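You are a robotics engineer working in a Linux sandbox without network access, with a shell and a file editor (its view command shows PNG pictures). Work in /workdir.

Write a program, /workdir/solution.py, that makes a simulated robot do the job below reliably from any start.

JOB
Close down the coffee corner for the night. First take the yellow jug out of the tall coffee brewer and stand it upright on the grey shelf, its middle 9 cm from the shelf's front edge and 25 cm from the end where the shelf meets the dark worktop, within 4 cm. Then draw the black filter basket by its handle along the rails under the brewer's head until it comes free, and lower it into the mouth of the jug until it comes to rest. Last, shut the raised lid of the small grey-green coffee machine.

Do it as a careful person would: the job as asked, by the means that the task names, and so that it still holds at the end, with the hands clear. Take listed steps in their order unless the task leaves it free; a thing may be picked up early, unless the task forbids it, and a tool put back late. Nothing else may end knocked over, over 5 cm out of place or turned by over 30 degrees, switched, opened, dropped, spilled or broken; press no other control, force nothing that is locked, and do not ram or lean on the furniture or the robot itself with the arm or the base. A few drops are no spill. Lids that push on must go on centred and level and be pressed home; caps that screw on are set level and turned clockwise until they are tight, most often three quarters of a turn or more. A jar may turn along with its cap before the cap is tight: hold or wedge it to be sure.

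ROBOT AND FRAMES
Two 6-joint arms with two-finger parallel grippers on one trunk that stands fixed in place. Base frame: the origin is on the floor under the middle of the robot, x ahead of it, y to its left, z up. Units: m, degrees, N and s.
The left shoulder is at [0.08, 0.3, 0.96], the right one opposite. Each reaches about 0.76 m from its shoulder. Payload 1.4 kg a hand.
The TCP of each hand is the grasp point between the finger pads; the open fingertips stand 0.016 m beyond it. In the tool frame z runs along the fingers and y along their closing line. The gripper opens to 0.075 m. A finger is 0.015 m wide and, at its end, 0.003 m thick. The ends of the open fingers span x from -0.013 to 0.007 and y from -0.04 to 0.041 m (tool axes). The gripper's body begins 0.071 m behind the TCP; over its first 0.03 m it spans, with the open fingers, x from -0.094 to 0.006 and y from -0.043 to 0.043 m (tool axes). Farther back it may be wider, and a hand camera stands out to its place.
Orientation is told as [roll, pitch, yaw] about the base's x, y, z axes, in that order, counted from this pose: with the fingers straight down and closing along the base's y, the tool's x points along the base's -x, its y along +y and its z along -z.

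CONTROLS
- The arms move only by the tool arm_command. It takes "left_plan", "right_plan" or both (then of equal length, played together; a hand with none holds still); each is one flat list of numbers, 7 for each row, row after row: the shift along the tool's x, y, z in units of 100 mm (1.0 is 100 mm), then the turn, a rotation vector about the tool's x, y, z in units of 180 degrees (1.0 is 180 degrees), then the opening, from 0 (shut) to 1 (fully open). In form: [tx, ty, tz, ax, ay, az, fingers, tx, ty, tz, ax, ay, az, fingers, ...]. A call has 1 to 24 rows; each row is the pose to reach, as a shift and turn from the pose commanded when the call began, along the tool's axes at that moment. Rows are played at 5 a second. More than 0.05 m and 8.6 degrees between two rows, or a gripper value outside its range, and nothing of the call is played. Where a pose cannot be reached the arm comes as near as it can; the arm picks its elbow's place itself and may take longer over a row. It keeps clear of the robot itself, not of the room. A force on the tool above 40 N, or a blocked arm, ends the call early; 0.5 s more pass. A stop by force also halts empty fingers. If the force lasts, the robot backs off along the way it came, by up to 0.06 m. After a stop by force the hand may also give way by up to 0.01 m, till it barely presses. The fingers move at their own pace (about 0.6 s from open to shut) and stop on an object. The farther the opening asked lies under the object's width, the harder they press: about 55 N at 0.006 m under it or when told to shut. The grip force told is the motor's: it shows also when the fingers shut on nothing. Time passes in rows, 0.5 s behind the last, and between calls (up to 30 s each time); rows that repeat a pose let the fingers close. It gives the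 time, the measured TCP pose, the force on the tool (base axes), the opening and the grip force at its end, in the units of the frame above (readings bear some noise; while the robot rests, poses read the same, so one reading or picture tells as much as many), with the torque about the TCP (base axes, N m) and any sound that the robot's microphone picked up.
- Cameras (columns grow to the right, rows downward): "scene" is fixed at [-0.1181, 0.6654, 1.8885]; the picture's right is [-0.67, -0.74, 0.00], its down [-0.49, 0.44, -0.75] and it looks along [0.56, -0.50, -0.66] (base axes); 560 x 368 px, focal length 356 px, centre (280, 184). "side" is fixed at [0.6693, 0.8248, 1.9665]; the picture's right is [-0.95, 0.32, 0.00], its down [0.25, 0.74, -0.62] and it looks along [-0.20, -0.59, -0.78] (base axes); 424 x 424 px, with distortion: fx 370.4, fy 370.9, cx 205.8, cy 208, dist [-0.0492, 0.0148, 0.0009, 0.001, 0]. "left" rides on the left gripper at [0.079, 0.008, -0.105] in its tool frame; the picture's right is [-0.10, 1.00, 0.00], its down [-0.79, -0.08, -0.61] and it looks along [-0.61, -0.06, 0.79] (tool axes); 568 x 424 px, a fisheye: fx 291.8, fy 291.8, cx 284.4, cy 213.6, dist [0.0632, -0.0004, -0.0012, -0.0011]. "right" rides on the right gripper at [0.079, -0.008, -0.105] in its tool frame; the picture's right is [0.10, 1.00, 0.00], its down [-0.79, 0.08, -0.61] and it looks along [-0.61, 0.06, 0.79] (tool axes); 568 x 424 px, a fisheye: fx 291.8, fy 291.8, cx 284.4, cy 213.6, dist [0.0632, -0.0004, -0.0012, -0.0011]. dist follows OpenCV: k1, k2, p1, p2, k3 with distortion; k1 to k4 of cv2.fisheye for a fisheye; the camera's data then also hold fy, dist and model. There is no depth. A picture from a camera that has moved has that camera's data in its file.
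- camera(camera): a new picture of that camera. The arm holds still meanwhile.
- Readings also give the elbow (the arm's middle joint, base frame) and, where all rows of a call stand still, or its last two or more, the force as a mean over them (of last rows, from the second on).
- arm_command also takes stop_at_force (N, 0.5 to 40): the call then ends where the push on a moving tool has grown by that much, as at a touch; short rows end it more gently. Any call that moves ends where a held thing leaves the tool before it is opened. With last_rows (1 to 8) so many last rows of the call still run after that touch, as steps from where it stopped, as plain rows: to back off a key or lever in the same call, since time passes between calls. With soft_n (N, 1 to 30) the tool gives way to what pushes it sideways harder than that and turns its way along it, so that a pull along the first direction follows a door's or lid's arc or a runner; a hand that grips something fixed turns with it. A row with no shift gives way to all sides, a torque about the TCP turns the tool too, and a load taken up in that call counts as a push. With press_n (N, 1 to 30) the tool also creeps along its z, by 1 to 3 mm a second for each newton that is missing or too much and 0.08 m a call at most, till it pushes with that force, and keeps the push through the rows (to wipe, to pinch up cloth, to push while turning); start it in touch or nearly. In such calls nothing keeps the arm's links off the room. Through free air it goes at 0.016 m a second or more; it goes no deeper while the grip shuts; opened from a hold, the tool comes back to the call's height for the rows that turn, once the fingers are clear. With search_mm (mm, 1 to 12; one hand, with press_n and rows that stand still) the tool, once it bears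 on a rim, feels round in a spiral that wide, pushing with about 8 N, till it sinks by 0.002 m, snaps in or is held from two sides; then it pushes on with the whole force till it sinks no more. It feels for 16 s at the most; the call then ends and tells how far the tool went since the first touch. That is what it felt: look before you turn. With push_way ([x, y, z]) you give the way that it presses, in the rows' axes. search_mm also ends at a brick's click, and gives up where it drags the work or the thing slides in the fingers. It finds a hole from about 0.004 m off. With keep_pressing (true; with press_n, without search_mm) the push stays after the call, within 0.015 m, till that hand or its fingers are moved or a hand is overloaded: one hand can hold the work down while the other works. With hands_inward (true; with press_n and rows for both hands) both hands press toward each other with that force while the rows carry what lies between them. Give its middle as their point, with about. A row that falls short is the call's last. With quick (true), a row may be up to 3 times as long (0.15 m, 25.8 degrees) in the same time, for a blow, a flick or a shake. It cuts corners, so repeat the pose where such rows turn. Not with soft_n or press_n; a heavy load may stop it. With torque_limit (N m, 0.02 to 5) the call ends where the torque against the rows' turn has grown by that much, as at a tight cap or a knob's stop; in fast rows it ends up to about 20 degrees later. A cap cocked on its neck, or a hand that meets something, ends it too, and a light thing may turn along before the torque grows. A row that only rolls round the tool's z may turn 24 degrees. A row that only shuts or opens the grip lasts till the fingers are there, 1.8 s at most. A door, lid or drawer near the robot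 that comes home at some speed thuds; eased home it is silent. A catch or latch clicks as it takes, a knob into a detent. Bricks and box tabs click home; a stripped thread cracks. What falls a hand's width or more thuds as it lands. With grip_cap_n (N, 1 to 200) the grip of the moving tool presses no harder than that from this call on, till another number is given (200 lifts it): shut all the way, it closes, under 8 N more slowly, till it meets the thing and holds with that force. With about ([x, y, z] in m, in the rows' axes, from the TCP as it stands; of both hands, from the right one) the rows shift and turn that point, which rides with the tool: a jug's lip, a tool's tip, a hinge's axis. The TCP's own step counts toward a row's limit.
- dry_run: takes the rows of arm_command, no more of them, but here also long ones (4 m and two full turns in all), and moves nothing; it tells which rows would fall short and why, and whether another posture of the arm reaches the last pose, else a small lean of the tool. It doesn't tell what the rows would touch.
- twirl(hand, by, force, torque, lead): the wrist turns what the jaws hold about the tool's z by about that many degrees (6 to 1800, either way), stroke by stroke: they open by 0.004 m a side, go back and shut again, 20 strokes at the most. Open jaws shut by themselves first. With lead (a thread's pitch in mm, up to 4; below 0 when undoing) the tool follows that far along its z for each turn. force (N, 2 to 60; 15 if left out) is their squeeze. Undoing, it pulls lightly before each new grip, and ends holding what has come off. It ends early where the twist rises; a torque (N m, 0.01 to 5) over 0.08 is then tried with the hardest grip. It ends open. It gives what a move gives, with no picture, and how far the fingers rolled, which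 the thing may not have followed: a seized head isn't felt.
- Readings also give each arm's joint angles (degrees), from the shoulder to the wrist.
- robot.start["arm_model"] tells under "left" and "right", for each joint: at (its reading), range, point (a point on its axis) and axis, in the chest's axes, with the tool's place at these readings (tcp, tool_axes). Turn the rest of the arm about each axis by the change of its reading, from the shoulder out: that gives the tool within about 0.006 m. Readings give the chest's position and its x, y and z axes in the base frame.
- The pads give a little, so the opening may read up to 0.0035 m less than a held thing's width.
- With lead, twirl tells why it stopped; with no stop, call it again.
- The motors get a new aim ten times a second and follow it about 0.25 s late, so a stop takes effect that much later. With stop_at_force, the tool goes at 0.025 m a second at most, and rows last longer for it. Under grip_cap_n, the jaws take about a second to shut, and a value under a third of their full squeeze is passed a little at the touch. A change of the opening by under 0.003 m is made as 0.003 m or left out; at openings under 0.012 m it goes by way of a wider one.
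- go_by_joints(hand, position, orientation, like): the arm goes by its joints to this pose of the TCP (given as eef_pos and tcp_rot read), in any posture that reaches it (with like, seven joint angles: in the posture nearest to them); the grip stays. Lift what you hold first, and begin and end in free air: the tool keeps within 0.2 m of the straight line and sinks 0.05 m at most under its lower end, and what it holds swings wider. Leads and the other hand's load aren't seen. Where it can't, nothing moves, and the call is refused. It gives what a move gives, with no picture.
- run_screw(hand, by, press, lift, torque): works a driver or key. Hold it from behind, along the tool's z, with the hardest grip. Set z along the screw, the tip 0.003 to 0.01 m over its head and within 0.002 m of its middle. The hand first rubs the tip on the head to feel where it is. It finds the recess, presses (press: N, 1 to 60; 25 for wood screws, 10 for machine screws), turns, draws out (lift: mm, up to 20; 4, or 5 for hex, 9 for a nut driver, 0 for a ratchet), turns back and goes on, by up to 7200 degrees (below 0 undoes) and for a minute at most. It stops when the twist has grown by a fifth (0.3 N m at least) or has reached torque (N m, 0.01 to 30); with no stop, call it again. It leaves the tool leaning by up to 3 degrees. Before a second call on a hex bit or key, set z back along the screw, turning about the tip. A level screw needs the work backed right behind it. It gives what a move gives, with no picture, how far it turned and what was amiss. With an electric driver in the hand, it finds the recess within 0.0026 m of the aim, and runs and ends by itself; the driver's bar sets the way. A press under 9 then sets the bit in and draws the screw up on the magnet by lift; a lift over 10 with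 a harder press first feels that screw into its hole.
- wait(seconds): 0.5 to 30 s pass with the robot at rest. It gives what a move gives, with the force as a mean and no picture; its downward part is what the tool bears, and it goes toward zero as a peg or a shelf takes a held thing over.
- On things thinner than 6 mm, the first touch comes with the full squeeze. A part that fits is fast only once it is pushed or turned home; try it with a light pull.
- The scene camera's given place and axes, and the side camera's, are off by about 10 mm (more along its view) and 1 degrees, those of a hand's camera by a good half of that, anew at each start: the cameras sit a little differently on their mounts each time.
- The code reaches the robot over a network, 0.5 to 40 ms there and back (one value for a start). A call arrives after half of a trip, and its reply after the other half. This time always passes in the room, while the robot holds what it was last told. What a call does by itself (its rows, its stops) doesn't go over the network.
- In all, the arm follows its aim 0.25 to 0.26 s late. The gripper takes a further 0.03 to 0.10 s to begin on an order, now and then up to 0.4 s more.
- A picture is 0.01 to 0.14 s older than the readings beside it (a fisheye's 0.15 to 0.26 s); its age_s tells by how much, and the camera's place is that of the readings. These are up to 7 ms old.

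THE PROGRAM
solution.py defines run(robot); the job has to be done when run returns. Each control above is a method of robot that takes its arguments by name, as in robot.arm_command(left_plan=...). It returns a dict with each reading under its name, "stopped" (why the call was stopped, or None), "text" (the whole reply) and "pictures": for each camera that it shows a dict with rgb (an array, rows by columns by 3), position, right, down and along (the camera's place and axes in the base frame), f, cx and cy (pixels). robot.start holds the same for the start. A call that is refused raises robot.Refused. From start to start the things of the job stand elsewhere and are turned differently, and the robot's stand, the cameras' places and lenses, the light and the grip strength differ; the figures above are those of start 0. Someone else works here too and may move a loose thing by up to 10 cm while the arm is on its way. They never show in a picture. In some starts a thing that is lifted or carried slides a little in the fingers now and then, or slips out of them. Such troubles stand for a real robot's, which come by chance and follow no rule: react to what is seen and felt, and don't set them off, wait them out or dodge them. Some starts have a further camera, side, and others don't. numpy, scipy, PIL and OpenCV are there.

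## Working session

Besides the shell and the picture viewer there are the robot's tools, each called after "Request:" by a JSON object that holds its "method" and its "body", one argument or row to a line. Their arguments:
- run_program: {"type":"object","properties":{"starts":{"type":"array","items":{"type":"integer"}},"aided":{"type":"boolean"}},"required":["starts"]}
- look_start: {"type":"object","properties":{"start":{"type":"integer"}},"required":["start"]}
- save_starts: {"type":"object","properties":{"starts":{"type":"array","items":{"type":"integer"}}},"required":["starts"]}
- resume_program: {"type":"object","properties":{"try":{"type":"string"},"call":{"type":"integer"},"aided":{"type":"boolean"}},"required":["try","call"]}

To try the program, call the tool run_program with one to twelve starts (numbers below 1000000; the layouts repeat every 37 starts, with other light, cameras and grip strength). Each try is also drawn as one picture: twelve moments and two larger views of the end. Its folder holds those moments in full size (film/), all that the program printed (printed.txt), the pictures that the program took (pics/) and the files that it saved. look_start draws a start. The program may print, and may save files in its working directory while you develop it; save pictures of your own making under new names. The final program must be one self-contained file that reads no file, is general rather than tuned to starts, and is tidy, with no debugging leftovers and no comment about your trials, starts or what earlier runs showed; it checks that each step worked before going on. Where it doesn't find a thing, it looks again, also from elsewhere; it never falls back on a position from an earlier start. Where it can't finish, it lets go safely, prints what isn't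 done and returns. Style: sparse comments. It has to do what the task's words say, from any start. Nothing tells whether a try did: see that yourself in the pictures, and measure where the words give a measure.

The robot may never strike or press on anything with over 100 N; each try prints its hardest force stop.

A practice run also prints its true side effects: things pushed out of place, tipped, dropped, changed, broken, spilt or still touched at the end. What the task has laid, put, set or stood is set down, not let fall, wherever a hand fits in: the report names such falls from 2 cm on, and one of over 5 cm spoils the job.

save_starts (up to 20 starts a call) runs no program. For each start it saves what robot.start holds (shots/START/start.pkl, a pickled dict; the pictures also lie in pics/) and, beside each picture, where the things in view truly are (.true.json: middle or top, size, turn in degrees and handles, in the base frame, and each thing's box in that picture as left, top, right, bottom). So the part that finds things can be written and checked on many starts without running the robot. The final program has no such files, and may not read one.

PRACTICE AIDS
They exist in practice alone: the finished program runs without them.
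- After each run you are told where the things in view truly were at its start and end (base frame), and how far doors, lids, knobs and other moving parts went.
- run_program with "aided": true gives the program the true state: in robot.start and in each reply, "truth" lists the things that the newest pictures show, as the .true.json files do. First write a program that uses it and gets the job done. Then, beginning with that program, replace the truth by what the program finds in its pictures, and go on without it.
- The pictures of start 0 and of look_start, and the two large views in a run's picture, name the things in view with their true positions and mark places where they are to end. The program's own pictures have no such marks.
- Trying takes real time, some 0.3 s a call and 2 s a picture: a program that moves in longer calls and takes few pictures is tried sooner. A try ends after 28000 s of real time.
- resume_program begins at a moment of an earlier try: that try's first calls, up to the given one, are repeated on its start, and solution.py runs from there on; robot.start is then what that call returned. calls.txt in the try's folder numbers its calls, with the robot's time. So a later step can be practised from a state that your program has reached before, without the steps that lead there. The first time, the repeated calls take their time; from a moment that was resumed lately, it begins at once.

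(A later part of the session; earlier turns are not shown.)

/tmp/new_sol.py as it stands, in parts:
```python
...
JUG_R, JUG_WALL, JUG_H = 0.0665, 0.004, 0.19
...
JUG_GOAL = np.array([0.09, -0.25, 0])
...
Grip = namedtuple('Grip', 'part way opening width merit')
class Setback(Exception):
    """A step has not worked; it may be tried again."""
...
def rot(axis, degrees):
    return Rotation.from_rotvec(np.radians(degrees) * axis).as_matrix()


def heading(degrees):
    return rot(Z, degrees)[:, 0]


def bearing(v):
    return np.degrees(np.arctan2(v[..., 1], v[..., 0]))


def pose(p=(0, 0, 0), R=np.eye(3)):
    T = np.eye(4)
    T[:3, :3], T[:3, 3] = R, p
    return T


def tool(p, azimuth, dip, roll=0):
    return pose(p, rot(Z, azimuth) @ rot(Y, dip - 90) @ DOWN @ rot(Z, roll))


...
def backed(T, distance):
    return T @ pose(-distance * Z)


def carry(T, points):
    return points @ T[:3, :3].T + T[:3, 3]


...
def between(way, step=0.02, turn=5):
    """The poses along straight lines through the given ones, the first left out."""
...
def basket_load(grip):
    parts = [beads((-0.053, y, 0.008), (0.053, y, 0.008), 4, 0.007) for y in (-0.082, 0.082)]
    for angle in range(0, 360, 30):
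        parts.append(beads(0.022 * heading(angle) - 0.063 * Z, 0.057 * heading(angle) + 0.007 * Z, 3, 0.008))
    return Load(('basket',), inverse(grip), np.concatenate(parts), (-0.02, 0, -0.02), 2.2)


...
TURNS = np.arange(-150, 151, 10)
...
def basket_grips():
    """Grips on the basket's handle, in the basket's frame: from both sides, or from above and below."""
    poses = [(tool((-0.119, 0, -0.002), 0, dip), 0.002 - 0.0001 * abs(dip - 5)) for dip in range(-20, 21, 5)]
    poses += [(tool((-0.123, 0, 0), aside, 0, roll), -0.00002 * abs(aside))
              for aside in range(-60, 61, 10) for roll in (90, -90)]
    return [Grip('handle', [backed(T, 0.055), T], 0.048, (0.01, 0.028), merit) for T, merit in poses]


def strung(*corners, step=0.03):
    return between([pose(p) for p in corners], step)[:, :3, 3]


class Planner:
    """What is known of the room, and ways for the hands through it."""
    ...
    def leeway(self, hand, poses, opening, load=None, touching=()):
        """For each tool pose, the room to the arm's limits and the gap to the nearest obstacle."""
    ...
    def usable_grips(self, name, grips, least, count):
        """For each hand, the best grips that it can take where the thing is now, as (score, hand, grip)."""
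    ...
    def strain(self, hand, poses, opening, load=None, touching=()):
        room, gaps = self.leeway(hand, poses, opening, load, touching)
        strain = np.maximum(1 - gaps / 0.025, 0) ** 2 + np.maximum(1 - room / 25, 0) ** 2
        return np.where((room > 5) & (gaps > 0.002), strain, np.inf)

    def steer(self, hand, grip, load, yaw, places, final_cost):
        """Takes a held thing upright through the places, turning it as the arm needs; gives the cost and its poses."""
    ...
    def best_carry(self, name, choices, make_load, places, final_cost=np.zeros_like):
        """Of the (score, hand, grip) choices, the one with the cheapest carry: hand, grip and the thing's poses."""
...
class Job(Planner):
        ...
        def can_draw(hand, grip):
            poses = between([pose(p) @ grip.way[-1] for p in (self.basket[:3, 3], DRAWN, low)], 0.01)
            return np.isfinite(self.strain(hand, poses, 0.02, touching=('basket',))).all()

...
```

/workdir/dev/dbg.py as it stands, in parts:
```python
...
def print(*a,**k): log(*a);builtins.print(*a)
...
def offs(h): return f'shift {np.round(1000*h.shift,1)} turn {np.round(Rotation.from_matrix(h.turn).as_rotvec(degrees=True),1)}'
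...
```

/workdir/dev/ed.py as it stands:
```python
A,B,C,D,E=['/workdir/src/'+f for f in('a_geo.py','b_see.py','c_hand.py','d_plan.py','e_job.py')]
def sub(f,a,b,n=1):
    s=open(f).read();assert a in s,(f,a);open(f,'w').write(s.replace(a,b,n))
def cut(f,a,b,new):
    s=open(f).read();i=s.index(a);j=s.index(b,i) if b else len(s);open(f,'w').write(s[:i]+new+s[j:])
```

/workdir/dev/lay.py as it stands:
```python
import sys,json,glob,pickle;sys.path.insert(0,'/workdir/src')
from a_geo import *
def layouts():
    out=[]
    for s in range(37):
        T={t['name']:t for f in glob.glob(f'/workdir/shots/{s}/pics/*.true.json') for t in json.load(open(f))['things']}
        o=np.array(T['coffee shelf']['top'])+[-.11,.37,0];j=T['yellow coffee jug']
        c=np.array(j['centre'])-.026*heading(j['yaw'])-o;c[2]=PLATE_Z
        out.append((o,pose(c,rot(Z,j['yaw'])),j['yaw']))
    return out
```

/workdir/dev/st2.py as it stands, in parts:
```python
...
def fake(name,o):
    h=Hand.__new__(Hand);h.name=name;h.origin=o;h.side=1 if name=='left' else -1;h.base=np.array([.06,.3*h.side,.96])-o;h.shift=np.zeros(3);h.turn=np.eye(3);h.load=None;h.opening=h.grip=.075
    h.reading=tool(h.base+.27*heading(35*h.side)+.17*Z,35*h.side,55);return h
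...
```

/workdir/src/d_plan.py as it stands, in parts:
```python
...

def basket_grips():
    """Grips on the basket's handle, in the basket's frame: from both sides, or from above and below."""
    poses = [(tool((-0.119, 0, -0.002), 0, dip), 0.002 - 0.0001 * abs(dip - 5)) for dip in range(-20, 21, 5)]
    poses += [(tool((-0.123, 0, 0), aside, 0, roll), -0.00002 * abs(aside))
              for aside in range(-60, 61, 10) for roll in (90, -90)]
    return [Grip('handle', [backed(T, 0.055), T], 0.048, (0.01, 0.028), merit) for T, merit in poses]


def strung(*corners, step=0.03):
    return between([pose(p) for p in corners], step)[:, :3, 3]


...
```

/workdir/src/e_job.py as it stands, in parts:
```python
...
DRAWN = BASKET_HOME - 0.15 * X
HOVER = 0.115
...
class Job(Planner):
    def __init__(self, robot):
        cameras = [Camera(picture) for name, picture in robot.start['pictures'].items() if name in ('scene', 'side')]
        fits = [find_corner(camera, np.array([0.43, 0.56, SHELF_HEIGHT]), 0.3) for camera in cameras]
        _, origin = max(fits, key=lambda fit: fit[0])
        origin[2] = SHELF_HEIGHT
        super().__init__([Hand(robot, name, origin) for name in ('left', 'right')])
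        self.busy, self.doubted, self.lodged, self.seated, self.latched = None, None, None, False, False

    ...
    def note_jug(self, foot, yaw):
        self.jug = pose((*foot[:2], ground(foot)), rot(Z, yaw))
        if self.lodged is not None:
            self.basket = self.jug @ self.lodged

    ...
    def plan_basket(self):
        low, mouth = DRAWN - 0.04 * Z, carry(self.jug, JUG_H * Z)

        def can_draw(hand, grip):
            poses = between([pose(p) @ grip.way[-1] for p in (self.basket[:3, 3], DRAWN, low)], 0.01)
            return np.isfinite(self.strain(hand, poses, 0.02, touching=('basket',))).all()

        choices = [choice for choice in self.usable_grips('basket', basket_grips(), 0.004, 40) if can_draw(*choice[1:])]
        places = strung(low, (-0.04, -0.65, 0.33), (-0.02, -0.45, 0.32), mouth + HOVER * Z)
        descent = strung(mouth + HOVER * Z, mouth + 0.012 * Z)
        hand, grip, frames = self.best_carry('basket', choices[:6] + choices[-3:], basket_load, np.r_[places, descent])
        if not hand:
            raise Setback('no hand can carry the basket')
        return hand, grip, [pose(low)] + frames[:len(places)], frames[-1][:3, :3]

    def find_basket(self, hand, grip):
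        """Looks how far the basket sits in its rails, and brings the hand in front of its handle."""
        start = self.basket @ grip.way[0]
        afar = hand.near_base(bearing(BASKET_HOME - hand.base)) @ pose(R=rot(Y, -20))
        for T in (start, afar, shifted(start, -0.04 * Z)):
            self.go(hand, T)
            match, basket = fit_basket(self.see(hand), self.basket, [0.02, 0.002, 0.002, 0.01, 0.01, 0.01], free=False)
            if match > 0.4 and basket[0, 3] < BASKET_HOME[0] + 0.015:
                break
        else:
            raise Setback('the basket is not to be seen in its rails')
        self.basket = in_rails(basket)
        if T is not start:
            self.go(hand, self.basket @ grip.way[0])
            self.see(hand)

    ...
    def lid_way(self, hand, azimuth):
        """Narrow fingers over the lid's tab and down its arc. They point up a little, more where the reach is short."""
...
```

```bash
cd /workdir/dev; cat > t12.py <<'EOF'
from st2 import *
from e_job import *
def one(dx,dy,sh,jug=(0,0,100)):
    o=np.array([.44+dx,.67+dy,.9])
    P=Job.__new__(Job);Planner.__init__(P,[fake('left',o),fake('right',o)]);P.busy=P.lodged=None
    for h in P.hands: h.shift=np.array(sh)
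    P.note_jug(JUG_GOAL+[*jug[:2],0],jug[2]);self=P
    low, mouth = DRAWN - 0.04 * Z, carry(self.jug, JUG_H * Z)
    print(dx,dy,sh)
    for sc,h,g in self.usable_grips('basket', basket_grips(), 0.004, 40):
        poses = between([pose(p) @ g.way[-1] for p in (self.basket[:3, 3], DRAWN, low)], 0.01)
        r,gp=P.leeway(h,poses,.02,touching=('basket',))
        places = strung(low, (-0.04, -0.65, 0.33), (-0.02, -0.45, 0.32), mouth + HOVER * Z)
        descent = strung(mouth + HOVER * Z, mouth + 0.012 * Z);pl=np.r_[places,descent];L=basket_load(g.way[-1])
        feas=''
        for p in pl:
            F=np.array([pose(p,rot(Z,t)) for t in TURNS]);ok=np.isfinite(P.strain(h,F@g.way[-1],.02,L))
            feas+=' %d:%d'%(TURNS[ok].min()//10,TURNS[ok].max()//10) if ok.any() else ' X'
        T=g.way[-1];print(' ',h.name[0],'az %3.0f dip %3.0f roll %2.0f'%(bearing(T[:3,2]),-np.degrees(np.arcsin(T[2,2])),T[2,1]),'room %.0f gap %.0f'%(r.min(),1000*gp.min()),feas if r.min()>5 else '')
one(-.05,-.15,(0,0,0));one(-.05,-.15,(.015,0,0));one(0,-.05,(-.015,.02,-.01),(.02,.02,-135))
EOF
python t12.py; grep -h 'align right' ../runs/0{2,3}*_start{21,58,132,141,67}/log.txt 2>/dev/null | sed -n '1~6p' | head -20
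```

```text
-0.05 -0.15 (0, 0, 0)
  r az   0 dip   5 roll  0 room -3 gap -1000 
  r az   0 dip   0 roll  0 room -5 gap -1000 
  r az   0 dip  10 roll  0 room -0 gap -1000 
  r az   0 dip  -5 roll  0 room -6 gap -1000 
  r az   0 dip  15 roll  0 room 3 gap 27 
  r az   0 dip -10 roll  0 room -7 gap -1000 
  r az   0 dip -15 roll  0 room -7 gap -1000 
  r az   0 dip -20 roll  0 room -7 gap -1000 
  r az   0 dip  20 roll  0 room 6 gap 26  0:2 0:2 0:3 1:4 1:4 1:5 1:6 1:7 1:7 1:8 1:8 1:8 1:8 1:8 1:9 2:9 2:8 3:8 3:7 4:7 X 4:7 3:7 3:8 2:8
  r az   0 dip   0 roll  1 room -1 gap -1000 
  r az   0 dip   0 roll -1 room 13 gap 25  0:0 1:1 1:1 1:4 1:2 1:5 1:6 1:7 1:7 1:8 1:8 1:9 1:9 1:10 1:9 0:10 0:10 1:9 1:9 2:10 2:9 3:8 2:8 2:8 2:8
  r az -10 dip   0 roll  1 room -12 gap -1000 
  r az  10 dip   0 roll -1 room -2 gap -1000 
  r az  30 dip   0 roll -1 room -86 gap -1000 
  r az -20 dip   0 roll  1 room -1 gap -1000 
  r az  20 dip   0 roll -1 room -12 gap -1000 
  r az -10 dip   0 roll -1 room 5 gap 24  1:1 1:1 2:4 2:5 2:5 2:6 2:7 2:8 2:8 2:9 2:9 2:10 2:10 2:10 2:10 1:11 1:10 1:10 2:10 2:10 3:10 3:9 3:9 3:9 2:9
  r az  10 dip   0 roll  1 room 13 gap 24  1:1 1:1 -1:2 0:2 0:3 0:4 0:5 0:5 0:6 0:7 0:7 0:8 0:8 0:7 -1:7 -1:9 -1:7 0:6 1:8 1:8 2:8 2:6 1:6 -1:6 -1:6
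  r az  20 dip   0 roll  1 room 5 gap 23 
  r az -30 dip   0 roll  1 room -90 gap -1000 
  r az -20 dip   0 roll -1 room -2 gap -1000 
  r az  40 dip   0 roll -1 room -90 gap -1000 
  r az  30 dip   0 roll  1 room -91 gap -1000 
  r az -30 dip   0 roll -1 room -92 gap -1000 
-0.05 -0.15 (0.015, 0, 0)
  r az   0 dip   5 roll  0 room -8 gap -1000 
  r az   0 dip   0 roll  0 room -10 gap -1000 
  r az   0 dip  10 roll  0 room -7 gap -1000 
  r az   0 dip  -5 roll  0 room -10 gap -1000 
  r az   0 dip  15 roll  0 room -4 gap -1000 
  r az   0 dip -10 roll  0 room -10 gap -1000 
  r az   0 dip -15 roll  0 room -10 gap -1000 
  r az   0 dip -20 roll  0 room -10 gap -1000 
  r az   0 dip  20 roll  0 room -0 gap -1000 
  r az   0 dip   0 roll  1 room -3 gap -1000 
  r az   0 dip   0 roll -1 room -1 gap -1000 
  r az -10 dip   0 roll  1 room -82 gap -1000 
  r az  10 dip   0 roll -1 room -3 gap -1000 
  r az  30 dip   0 roll -1 room -86 gap -1000 
  r az -20 dip   0 roll  1 room -86 gap -1000 
  r az  20 dip   0 roll -1 room -82 gap -1000 
  r az -10 dip   0 roll -1 room -92 gap -1000 
  r az  10 dip   0 roll  1 room -0 gap -1000 
  r az  20 dip   0 roll  1 room -92 gap -1000 
  r az -20 dip   0 roll -1 room -91 gap -1000 
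  r az -30 dip   0 roll  1 room -90 gap -1000 
  r az  40 dip   0 roll -1 room -90 gap -1000 
  r az  30 dip   0 roll  1 room -92 gap -1000 
  r az -30 dip   0 roll -1 room -92 gap -1000 
0 -0.05 (-0.015, 0.02, -0.01)
  r az   0 dip   5 roll  0 room 42 gap 27  -1:5 -1:5 -1:6 -1:6 0:7 0:7 0:8 0:8 0:8 0:8 0:8 0:8 1:8 1:8 1:8 2:8 2:8 3:7 4:6 X X X X X X X
  r az   0 dip   0 roll  0 room 40 gap 26  -1:5 -1:5 -1:6 -1:6 0:7 0:7 0:8 0:8 0:9 0:9 0:9 0:9 0:9 0:8 1:8 1:9 2:8 3:8 3:7 5:6 X X X X 5:5 4:6
  r az   0 dip  10 roll  0 room 36 gap 27  -1:5 -1:6 -1:6 -1:7 -1:7 0:8 0:8 0:8 0:8 0:8 0:8 1:8 1:8 1:8 2:8 2:8 3:7 4:6 X X X X X X X X
  r az   0 dip  -5 roll  0 room 39 gap 25  -2:5 -1:6 -1:6 -1:7 -1:7 -1:8 -1:8 0:9 0:9 0:9 0:10 0:10 0:9 0:9 0:8 1:9 1:9 2:8 3:8 4:7 X X X 5:5 4:6 4:7
  r az   0 dip  15 roll  0 room 25 gap 27  -1:5 -1:5 -1:6 -1:6 0:7 0:7 0:8 0:8 0:8 1:8 1:8 1:8 2:8 2:8 3:8 3:7 4:6 X X X X X X X X X
  r az   0 dip -10 roll  0 room 39 gap 25  -1:5 -1:6 -1:6 -1:6 0:7 0:7 0:8 0:8 0:9 0:9 0:9 0:10 0:10 0:10 0:9 1:9 1:9 2:8 2:8 3:7 4:6 X 5:5 4:6 4:7 4:7
  r az   0 dip -15 roll  0 room 40 gap 25  -1:5 -1:5 -1:6 0:6 0:7 0:7 0:7 0:8 0:8 0:9 0:9 0:10 0:10 0:10 0:9 1:9 1:9 2:8 2:8 3:8 4:7 X 5:6 4:7 4:7 3:7
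  r az   0 dip -20 roll  0 room 39 gap 25  -1:5 -1:5 0:5 0:6 0:6 0:7 1:7 1:7 1:8 1:8 1:9 1:9 1:9 0:10 0:10 1:9 1:9 1:8 2:8 3:8 4:7 5:6 4:6 4:7 4:7 3:7
  r az   0 dip   0 roll  1 room 28 gap 25  -1:5 -1:5 -1:6 -1:6 0:7 0:7 0:8 0:8 0:8 0:9 0:9 0:9 0:8 0:8 0:8 1:9 1:7 2:7 2:6 3:6 3:6 X 4:5 3:5 3:6 3:6
  r az   0 dip   0 roll -1 room 28 gap 25  -1:5 -1:5 -1:6 0:6 0:7 0:7 0:8 0:8 0:9 0:9 0:9 0:10 0:10 0:10 1:9 2:10 2:10 3:9 3:9 4:8 5:7 X 6:6 5:7 5:7 4:7
  r az  40 dip   0 roll -1 room 28 gap 25  -5:2 -5:2 -5:3 -5:3 -5:3 -4:4 -4:4 -4:5 -4:5 -4:5 -3:6 -3:6 -2:6 -2:7 -1:7 -1:7 0:7 0:7 1:6 2:6 3:5 X X 3:5 2:5 2:5
  r az -10 dip   0 roll  1 room 28 gap 24  0:6 0:6 0:7 0:7 1:8 1:8 1:9 1:9 1:9 1:10 1:10 1:9 1:9 1:9 1:8 1:8 2:8 2:7 3:7 3:7 4:6 X 5:5 4:6 3:7 3:7
  r az  10 dip   0 roll -1 room 28 gap 24  -2:4 -2:5 -2:5 -1:5 -1:6 -1:6 -1:7 -1:7 -1:8 -1:8 -1:8 -1:9 -1:9 0:9 0:9 1:9 1:9 2:9 3:8 3:8 4:7 X 5:6 4:7 4:7 4:7
  r az  30 dip   0 roll -1 room 28 gap 24  -4:2 -4:3 -4:3 -4:4 -3:4 -3:5 -3:5 -3:6 -3:6 -3:6 -3:7 -2:7 -2:7 -1:7 -1:8 0:8 0:8 1:8 2:7 2:6 3:5 X 4:5 3:5 3:6 3:6
  r az -20 dip   0 roll  1 room 13 gap 24  0:7 1:7 1:8 1:8 1:9 2:9 2:10 2:10 2:10 2:11 2:11 2:10 2:9 2:9 2:9 2:9 2:8 3:8 3:7 4:8 4:7 X 5:6 4:7 4:7 4:7
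  r az  20 dip   0 roll -1 room 28 gap 24  -3:3 -3:4 -3:4 -2:5 -2:5 -2:5 -2:6 -2:6 -2:7 -2:7 -2:7 -2:8 -1:8 -1:8 0:8 0:8 1:9 1:8 2:8 3:7 4:6 X 5:5 4:6 3:6 3:6
  r az -10 dip   0 roll -1 room 17 gap 24  0:6 0:6 0:7 1:7 1:8 1:8 1:9 1:9 1:10 1:10 1:10 1:11 1:11 1:10 2:10 2:11 3:10 3:10 4:9 5:9 6:8 X X 6:8 5:8 5:8
  r az  10 dip   0 roll  1 room 28 gap 24  -2:4 -2:4 -2:5 -2:5 -1:6 -1:6 -1:7 -1:7 -1:8 -1:8 -1:8 -1:8 -1:8 -1:7 0:7 0:8 1:7 1:6 2:7 2:6 3:5 X X 3:5 3:5 2:6
  r az  20 dip   0 roll  1 room 28 gap 23  -3:3 -3:3 -3:4 -3:4 -2:5 -2:5 -2:6 -2:6 -2:7 -2:7 -2:7 -2:7 -2:7 -1:7 -1:7 0:8 0:6 1:6 1:6 2:5 3:4 X X 3:4 2:4 2:5
  r az  30 dip   0 roll  1 room 28 gap 23  -5:2 -4:3 -4:3 -4:4 -4:4 -3:4 -3:5 -3:5 -3:6 -3:6 -3:6 -3:7 -2:7 -2:6 -1:6 -1:7 0:6 0:6 1:5 1:4 X X X X 2:3 2:4
  r az -20 dip   0 roll -1 room 7 gap 23  1:7 1:7 1:8 1:8 2:9 2:9 2:10 2:10 2:11 2:11 2:11 2:11 2:11 2:11 2:11 3:11 3:10 4:10 5:10 5:9 7:8 X X 7:8 6:8 6:8
  r az  40 dip   0 roll  1 room 28 gap 15  -6:2 -5:2 -5:2 -5:3 -5:3 -5:4 -4:4 -4:5 -4:5 -4:5 -4:6 -4:6 -3:6 -2:6 -2:7 -1:6 -1:6 0:5 0:4 1:3 X X X X X 2:3
  r az -30 dip   0 roll  1 room -2 gap -1000 
  r az -30 dip   0 roll -1 room -2 gap -1000 
7 align right 0.65 shift [-24.8 -16.7  -0.3] turn [ 3.   0.6 -2.3]
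75 align right 0.6 shift [-26.8 -17.6  -1.4] turn [ 3.4 -0.5  0.6]
14 align right 0.7 shift [-26.1 -15.6   1.4] turn [3.8 0.4 0.3]
12 align right 0.67 shift [ 0.3 13.5 -1.8] turn [ 4.  -1.4 -2. ]
7 align right 0.64 shift [-24.7  -5.6  -5. ] turn [ 1.7  2.5 -3. ]
78 align right 0.58 shift [-20.8  -0.2  -9.6] turn [1.7 1.1 1.4]
```

```bash
cd /workdir/dev; cat lay.py | head -20; cat > t13.py <<'EOF'
from st2 import *
import pickle,glob,re
LL=layouts();rows=[]
for r in sorted(glob.glob('/workdir/runs/03[25]_*')+glob.glob('/workdir/runs/025_*')):
    s=int(r.split('start')[1]);o=LL[s%37][0]
    for f in sorted(glob.glob(r+'/v*_al_*.pkl'))[2:]:
        d=pickle.load(open(f,'rb'))
        sh=d['hand'][:3,3]+o-(d['reading'][:3,3]+d['origin']);t=Rotation.from_matrix(d['hand'][:3,:3]@d['reading'][:3,:3].T).as_rotvec(degrees=True)
        rows.append(np.r_[sh*1000,t])
rows=np.array(rows);print(len(rows),rows.mean(0),rows.std(0),abs(rows).max(0));np.save('offs.npy',rows)
EOF
python t13.py
```

```text
import sys,json,glob,pickle;sys.path.insert(0,'/workdir/src')
from a_geo import *
def layouts():
    out=[]
    for s in range(37):
        T={t['name']:t for f in glob.glob(f'/workdir/shots/{s}/pics/*.true.json') for t in json.load(open(f))['things']}
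        o=np.array(T['coffee shelf']['top'])+[-.11,.37,0];j=T['yellow coffee jug']
        c=np.array(j['centre'])-.026*heading(j['yaw'])-o;c[2]=PLATE_Z
        out.append((o,pose(c,rot(Z,j['yaw'])),j['yaw']))
    return out
578 [-1.95  -0.272 -3.961  0.474  0.26  -0.203] [4.638 3.141 6.186 2.136 1.681 1.364] [18.718 12.29  27.661  8.232  6.505  4.692]
```

```bash
cd /workdir/dev; cat > t14.py <<'EOF'
from st2 import *
from e_job import *
from multiprocessing import Pool
from collections import Counter
OF=np.load('offs.npy')
def mk(o,rng,k=1.2):
    P=Job.__new__(Job);Planner.__init__(P,[fake('left',o),fake('right',o)]);P.busy=P.lodged=None
    for h in P.hands:
        r=k*OF[rng.integers(len(OF))];h.shift=r[:3]/1000;h.turn=Rotation.from_rotvec(r[3:],degrees=True).as_matrix()
    return P
def one(a):
    dx,dy=a;o=np.array([.44+dx,.67+dy,.9]);rng=np.random.default_rng(1);C=Counter();t0=time.time();lid=0
    for i in range(N):
        P=mk(o,rng);yaw=rng.uniform(60,300)
        P.note_jug(JUG_GOAL-.013*heading(yaw)+np.r_[np.clip(rng.normal(0,.007,2),-.013,.013),0],yaw)
        try:
            h,g,fr,t=P.plan_basket();T=g.way[-1];C['%s %d/%d/%d x%d'%(h.name[0],round(bearing(T[:3,2])),round(-np.degrees(np.arcsin(T[2,2]))),round(T[2,1]),round(-1000*T[0,3]))]+=1
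        except Setback: C['FAIL']+=1
        P.basket=P.jug@pose(JUG_H*Z,rot(Z,30))
        lid+=not any(P.leeway(h,P.lid_way(h,az),.014,touching=('lid',))[1].min()>.022 for az in (0,-15,15,-30,30) for h in P.hands)
    return f'{dx:5} {dy:5} FAIL {C["FAIL"]}/{N} lid {lid} t {(time.time()-t0)/N:.1f} '+str(C.most_common(7))
if __name__=='__main__':
    N=int(sys.argv[1])
    stands=[(0,0),(0,-.05),(0,-.1),(0,-.15),(-.05,-.15),(0,-.2)]
    print('\n'.join(Pool(2).map(one,stands,1)))
EOF
time OMP_NUM_THREADS=1 python t14.py 50
```

```text
    0     0 FAIL 0/50 lid 0 t 0.5 [('l 0/-15/0 x119', 35), ('l -60/0/1 x123', 11), ('l 0/-20/0 x119', 3), ('l 0/-10/0 x119', 1)]
    0 -0.05 FAIL 0/50 lid 0 t 0.5 [('l -60/0/1 x123', 48), ('r 20/0/1 x123', 2)]
    0  -0.1 FAIL 0/50 lid 0 t 0.4 [('r 0/-5/0 x119', 28), ('r 0/0/0 x119', 15), ('r 0/-10/0 x119', 4), ('r 0/5/0 x119', 3)]
    0 -0.15 FAIL 0/50 lid 0 t 0.5 [('r 0/5/0 x119', 45), ('r 0/0/0 x119', 4), ('r 0/-5/0 x119', 1)]
-0.05 -0.15 FAIL 14/50 lid 0 t 0.4 [('r 0/0/-1 x123', 18), ('FAIL', 14), ('r 0/15/0 x119', 10), ('r 0/10/0 x119', 6), ('r 10/0/1 x123', 1), ('r 0/20/0 x119', 1)]
    0  -0.2 FAIL 0/50 lid 0 t 0.5 [('r 0/5/0 x119', 48), ('r 0/10/0 x119', 2)]
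real	1m13.467s
user	2m6.708s
sys	0m5.855s
```

```bash
cd /workdir/dev; python - <<'EOF'
from ed import *
cut(D,'def basket_grips():','def strung','''def basket_grips(depth):
    """Grips on the basket's handle, in the basket's frame: from both sides, or from above and below."""
    poses = [(tool((depth - 0.119, 0, -0.002), 0, dip), 0.002 - 0.0001 * abs(dip - 5)) for dip in range(-20, 21, 5)]
    poses += [(tool((depth - 0.123, 0, 0), aside, 0, roll), -0.00002 * abs(aside))
              for aside in range(-60, 61, 10) for roll in (90, -90)]
    return [Grip('handle', [backed(T, 0.055), T], 0.048, (0.01, 0.028), merit) for T, merit in poses]


''')
cut(E,"        choices = [choice for choice in self.usable_grips('basket'","    def find_basket",'''        places = strung(low, (-0.04, -0.65, 0.33), (-0.02, -0.45, 0.32), mouth + HOVER * Z)
        descent = strung(mouth + HOVER * Z, mouth + 0.012 * Z)
        for depth in (0, 0.01, 0.02):
            choices = self.usable_grips('basket', basket_grips(depth), 0.004, 40)
            choices = [choice for choice in choices if can_draw(*choice[1:])]
            hand, grip, frames = self.best_carry('basket', choices, basket_load, np.r_[places, descent])
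            if hand:
                return hand, grip, [pose(low)] + frames[:len(places)], frames[-1][:3, :3]
        raise Setback('no hand can carry the basket')

''')
EOF
time OMP_NUM_THREADS=1 python t14.py 50
```

```text
Traceback (most recent call last):
  File "/workdir/dev/t14.py", line 1, in <module>
    from st2 import *
  File "/workdir/dev/st2.py", line 8, in <module>
    LG,RG,BG=list(loop_grips(True)),list(rim_grips())+list(loop_grips(False)),basket_grips()
                                                                              ~~~~~~~~~~~~^^
TypeError: basket_grips() missing 1 required positional argument: 'depth'

real	0m0.647s
user	0m0.546s
sys	0m0.067s
```

```bash
cd /workdir/dev; sed -i 's/basket_grips()/basket_grips(0)/' st2.py; time OMP_NUM_THREADS=1 python t14.py 50
```

```text
    0     0 FAIL 0/50 lid 0 t 1.0 [('l 0/-15/0 x119', 35), ('l -60/0/1 x123', 11), ('l 0/-20/0 x119', 3), ('l 0/-10/0 x119', 1)]
    0 -0.05 FAIL 0/50 lid 0 t 0.9 [('r 0/-15/0 x119', 19), ('r 0/-20/0 x119', 18), ('r 0/-10/0 x119', 12), ('r 0/-5/0 x119', 1)]
    0  -0.1 FAIL 0/50 lid 0 t 0.8 [('r 0/-5/0 x119', 28), ('r 0/0/0 x119', 15), ('r 0/-10/0 x119', 4), ('r 0/5/0 x119', 3)]
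    0 -0.15 FAIL 0/50 lid 0 t 0.8 [('r 0/5/0 x119', 45), ('r 0/0/0 x119', 4), ('r 0/-5/0 x119', 1)]
-0.05 -0.15 FAIL 6/50 lid 0 t 0.3 [('r 0/0/-1 x123', 18), ('r 0/15/0 x119', 10), ('FAIL', 6), ('r 0/10/0 x119', 6), ('r 0/10/0 x99', 4), ('r 0/15/0 x99', 3), ('r 10/0/1 x123', 1)]
    0  -0.2 FAIL 0/50 lid 0 t 0.8 [('r 0/5/0 x119', 48), ('r 0/10/0 x119', 2)]
real	2m11.081s
user	3m32.321s
sys	0m14.145s
```

```bash
cd /workdir/dev; cat > t15.py <<'EOF'
from t14 import *
def show(P,depth,n=5):
    self=P;low, mouth = DRAWN - 0.04 * Z, carry(self.jug, JUG_H * Z);rows=[]
    places = strung(low, (-0.04, -0.65, 0.33), (-0.02, -0.45, 0.32), mouth + HOVER * Z)
    descent = strung(mouth + HOVER * Z, mouth + 0.012 * Z);pl=np.r_[places,descent]
    for sc,h,g in self.usable_grips('basket', basket_grips(depth), 0.004, 40):
        poses = between([pose(p) @ g.way[-1] for p in (self.basket[:3, 3], DRAWN, low)], 0.01)
        r,gp=P.leeway(h,poses,.02,touching=('basket',));L=basket_load(g.way[-1])
        c,fr=P.steer(h,g,L,0,pl,np.zeros_like);s=''
        if fr: r2,g2=P.leeway(h,np.array(fr)@g.way[-1],.02,L);s='carry room %.0f@%d gap %.0f@%d'%(r2.min(),r2.argmin(),1000*g2.min(),g2.argmin())
        T=g.way[-1];rows.append((c-200*sc if r.min()>5 and fr else 99-r.min(),'  d%.2f %s az %3.0f dip %3.0f roll %2.0f'%(depth,h.name[0],bearing(T[:3,2]),-np.degrees(np.arcsin(T[2,2])),T[2,1])+' draw room %.0f@%d/%d gap %.0f sc %.1f cost %.1f '%(r.min(),r.argmin(),len(r),1000*gp.min(),200*sc,c)+s))
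    for hn in 'lr':
        for c,t in [x for x in sorted(rows) if x[1][8]==hn][:n]: print(t)
rng=np.random.default_rng(1)
for i in range(2):
    P=mk(np.array([.44,.62,.9]),rng);P.note_jug(JUG_GOAL-.013*heading(150),150);print('dy -.05');show(P,0,3)
rng=np.random.default_rng(1);k=0
for i in range(50):
    P=mk(np.array([.39,.52,.9]),rng);yaw=rng.uniform(60,300)
    P.note_jug(JUG_GOAL-.013*heading(yaw)+np.r_[np.clip(rng.normal(0,.007,2),-.013,.013),0],yaw)
    try: P.plan_basket()
    except Setback:
        print('FAIL',offs(P.hands[1]) if 0 else (P.hands[1].shift,Rotation.from_matrix(P.hands[1].turn).as_rotvec(degrees=True)))
        for d in (0.01,.02): show(P,d,2)
        k+=1
        if k==4: break
EOF
python t15.py
```

```text
dy -.05
  d0.00 l az -60 dip   0 roll  1 draw room 27@14/19 gap 26 sc 3.5 cost 0.6 carry room 25@24 gap 10@24
  d0.00 l az -50 dip   0 roll  1 draw room 27@14/19 gap 26 sc 3.3 cost 0.6 carry room 25@0 gap 10@24
  d0.00 l az -40 dip   0 roll  1 draw room 27@14/19 gap 25 sc 3.0 cost 0.6 carry room 25@0 gap 10@24
  d0.00 r az   0 dip -15 roll  0 draw room 35@14/19 gap 25 sc 5.4 cost 0.6 carry room 19@20 gap 10@24
  d0.00 r az   0 dip -10 roll  0 draw room 33@14/19 gap 25 sc 5.6 cost 0.9 carry room 10@20 gap 10@24
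  d0.00 r az   0 dip -20 roll  0 draw room 37@14/19 gap 25 sc 5.2 cost 0.5 carry room 26@20 gap 10@24
dy -.05
  d0.00 l az -60 dip   0 roll  1 draw room 27@14/19 gap 26 sc 3.5 cost 0.6 carry room 25@0 gap 10@24
  d0.00 l az -50 dip   0 roll  1 draw room 23@0/19 gap 26 sc 2.9 cost 0.6 carry room 25@0 gap 10@24
  d0.00 l az -30 dip   0 roll -1 draw room 29@0/19 gap 23 sc 2.7 cost 0.5 carry room 25@20 gap 10@24
  d0.00 r az   0 dip -10 roll  0 draw room 29@14/19 gap 25 sc 5.6 cost 0.8 carry room 11@20 gap 10@24
  d0.00 r az   0 dip -15 roll  0 draw room 30@14/19 gap 25 sc 5.4 cost 0.6 carry room 19@20 gap 10@24
  d0.00 r az   0 dip -20 roll  0 draw room 32@14/19 gap 25 sc 5.2 cost 0.6 carry room 24@20 gap 10@24
FAIL (array([ 0.006,  0.01 , -0.012]), array([ 5.688, -1.073, -0.739]))
  d0.01 r az   0 dip  20 roll  0 draw room 8@15/20 gap 18 sc 3.0 cost inf 
  d0.01 r az   0 dip  15 roll  0 draw room 5@15/20 gap 19 sc 4.0 cost inf 
  d0.02 r az   0 dip  15 roll  0 draw room 10@14/19 gap 12 sc 2.6 cost inf 
  d0.02 r az   0 dip  10 roll  0 draw room 6@14/19 gap 13 sc 3.3 cost inf 
FAIL (array([ 0.01 ,  0.011, -0.012]), array([4.559, 2.277, 1.186]))
  d0.01 r az   0 dip  20 roll  0 draw room 5@15/20 gap 18 sc 3.4 cost inf 
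  d0.01 r az   0 dip  15 roll  0 draw room 1@15/20 gap 19 sc 4.0 cost inf 
  d0.02 r az   0 dip  15 roll  0 draw room 6@14/19 gap 12 sc 2.6 cost inf 
  d0.02 r az   0 dip  10 roll  0 draw room 3@14/19 gap 13 sc 3.3 cost inf 
FAIL (array([ 0.022,  0.005, -0.029]), array([ 9.878,  1.783, -0.204]))
  d0.01 r az   0 dip  20 roll  0 draw room -0@15/20 gap -1000 sc 2.9 cost inf 
  d0.01 r az   0 dip  15 roll  0 draw room -1@15/20 gap -1000 sc 4.0 cost inf 
  d0.02 r az   0 dip  15 roll  0 draw room 3@14/19 gap 12 sc 2.6 cost inf 
  d0.02 r az   0 dip  10 roll  0 draw room -0@14/19 gap -1000 sc 3.3 cost inf 
FAIL (array([ 0.014, -0.002, -0.021]), array([-2.076,  3.262,  1.311]))
  d0.01 r az   0 dip  20 roll  0 draw room 3@15/20 gap 18 sc 3.3 cost inf 
  d0.01 r az   0 dip  15 roll  0 draw room -0@15/20 gap -1000 sc 4.0 cost 1.8 carry room 6@0 gap 10@24
  d0.02 r az   0 dip  15 roll  0 draw room 4@14/19 gap 12 sc 2.6 cost 1.2 carry room 9@0 gap 10@24
  d0.02 r az   0 dip  10 roll  0 draw room 1@14/19 gap 13 sc 3.3 cost 1.4 carry room 13@1 gap 10@24
```

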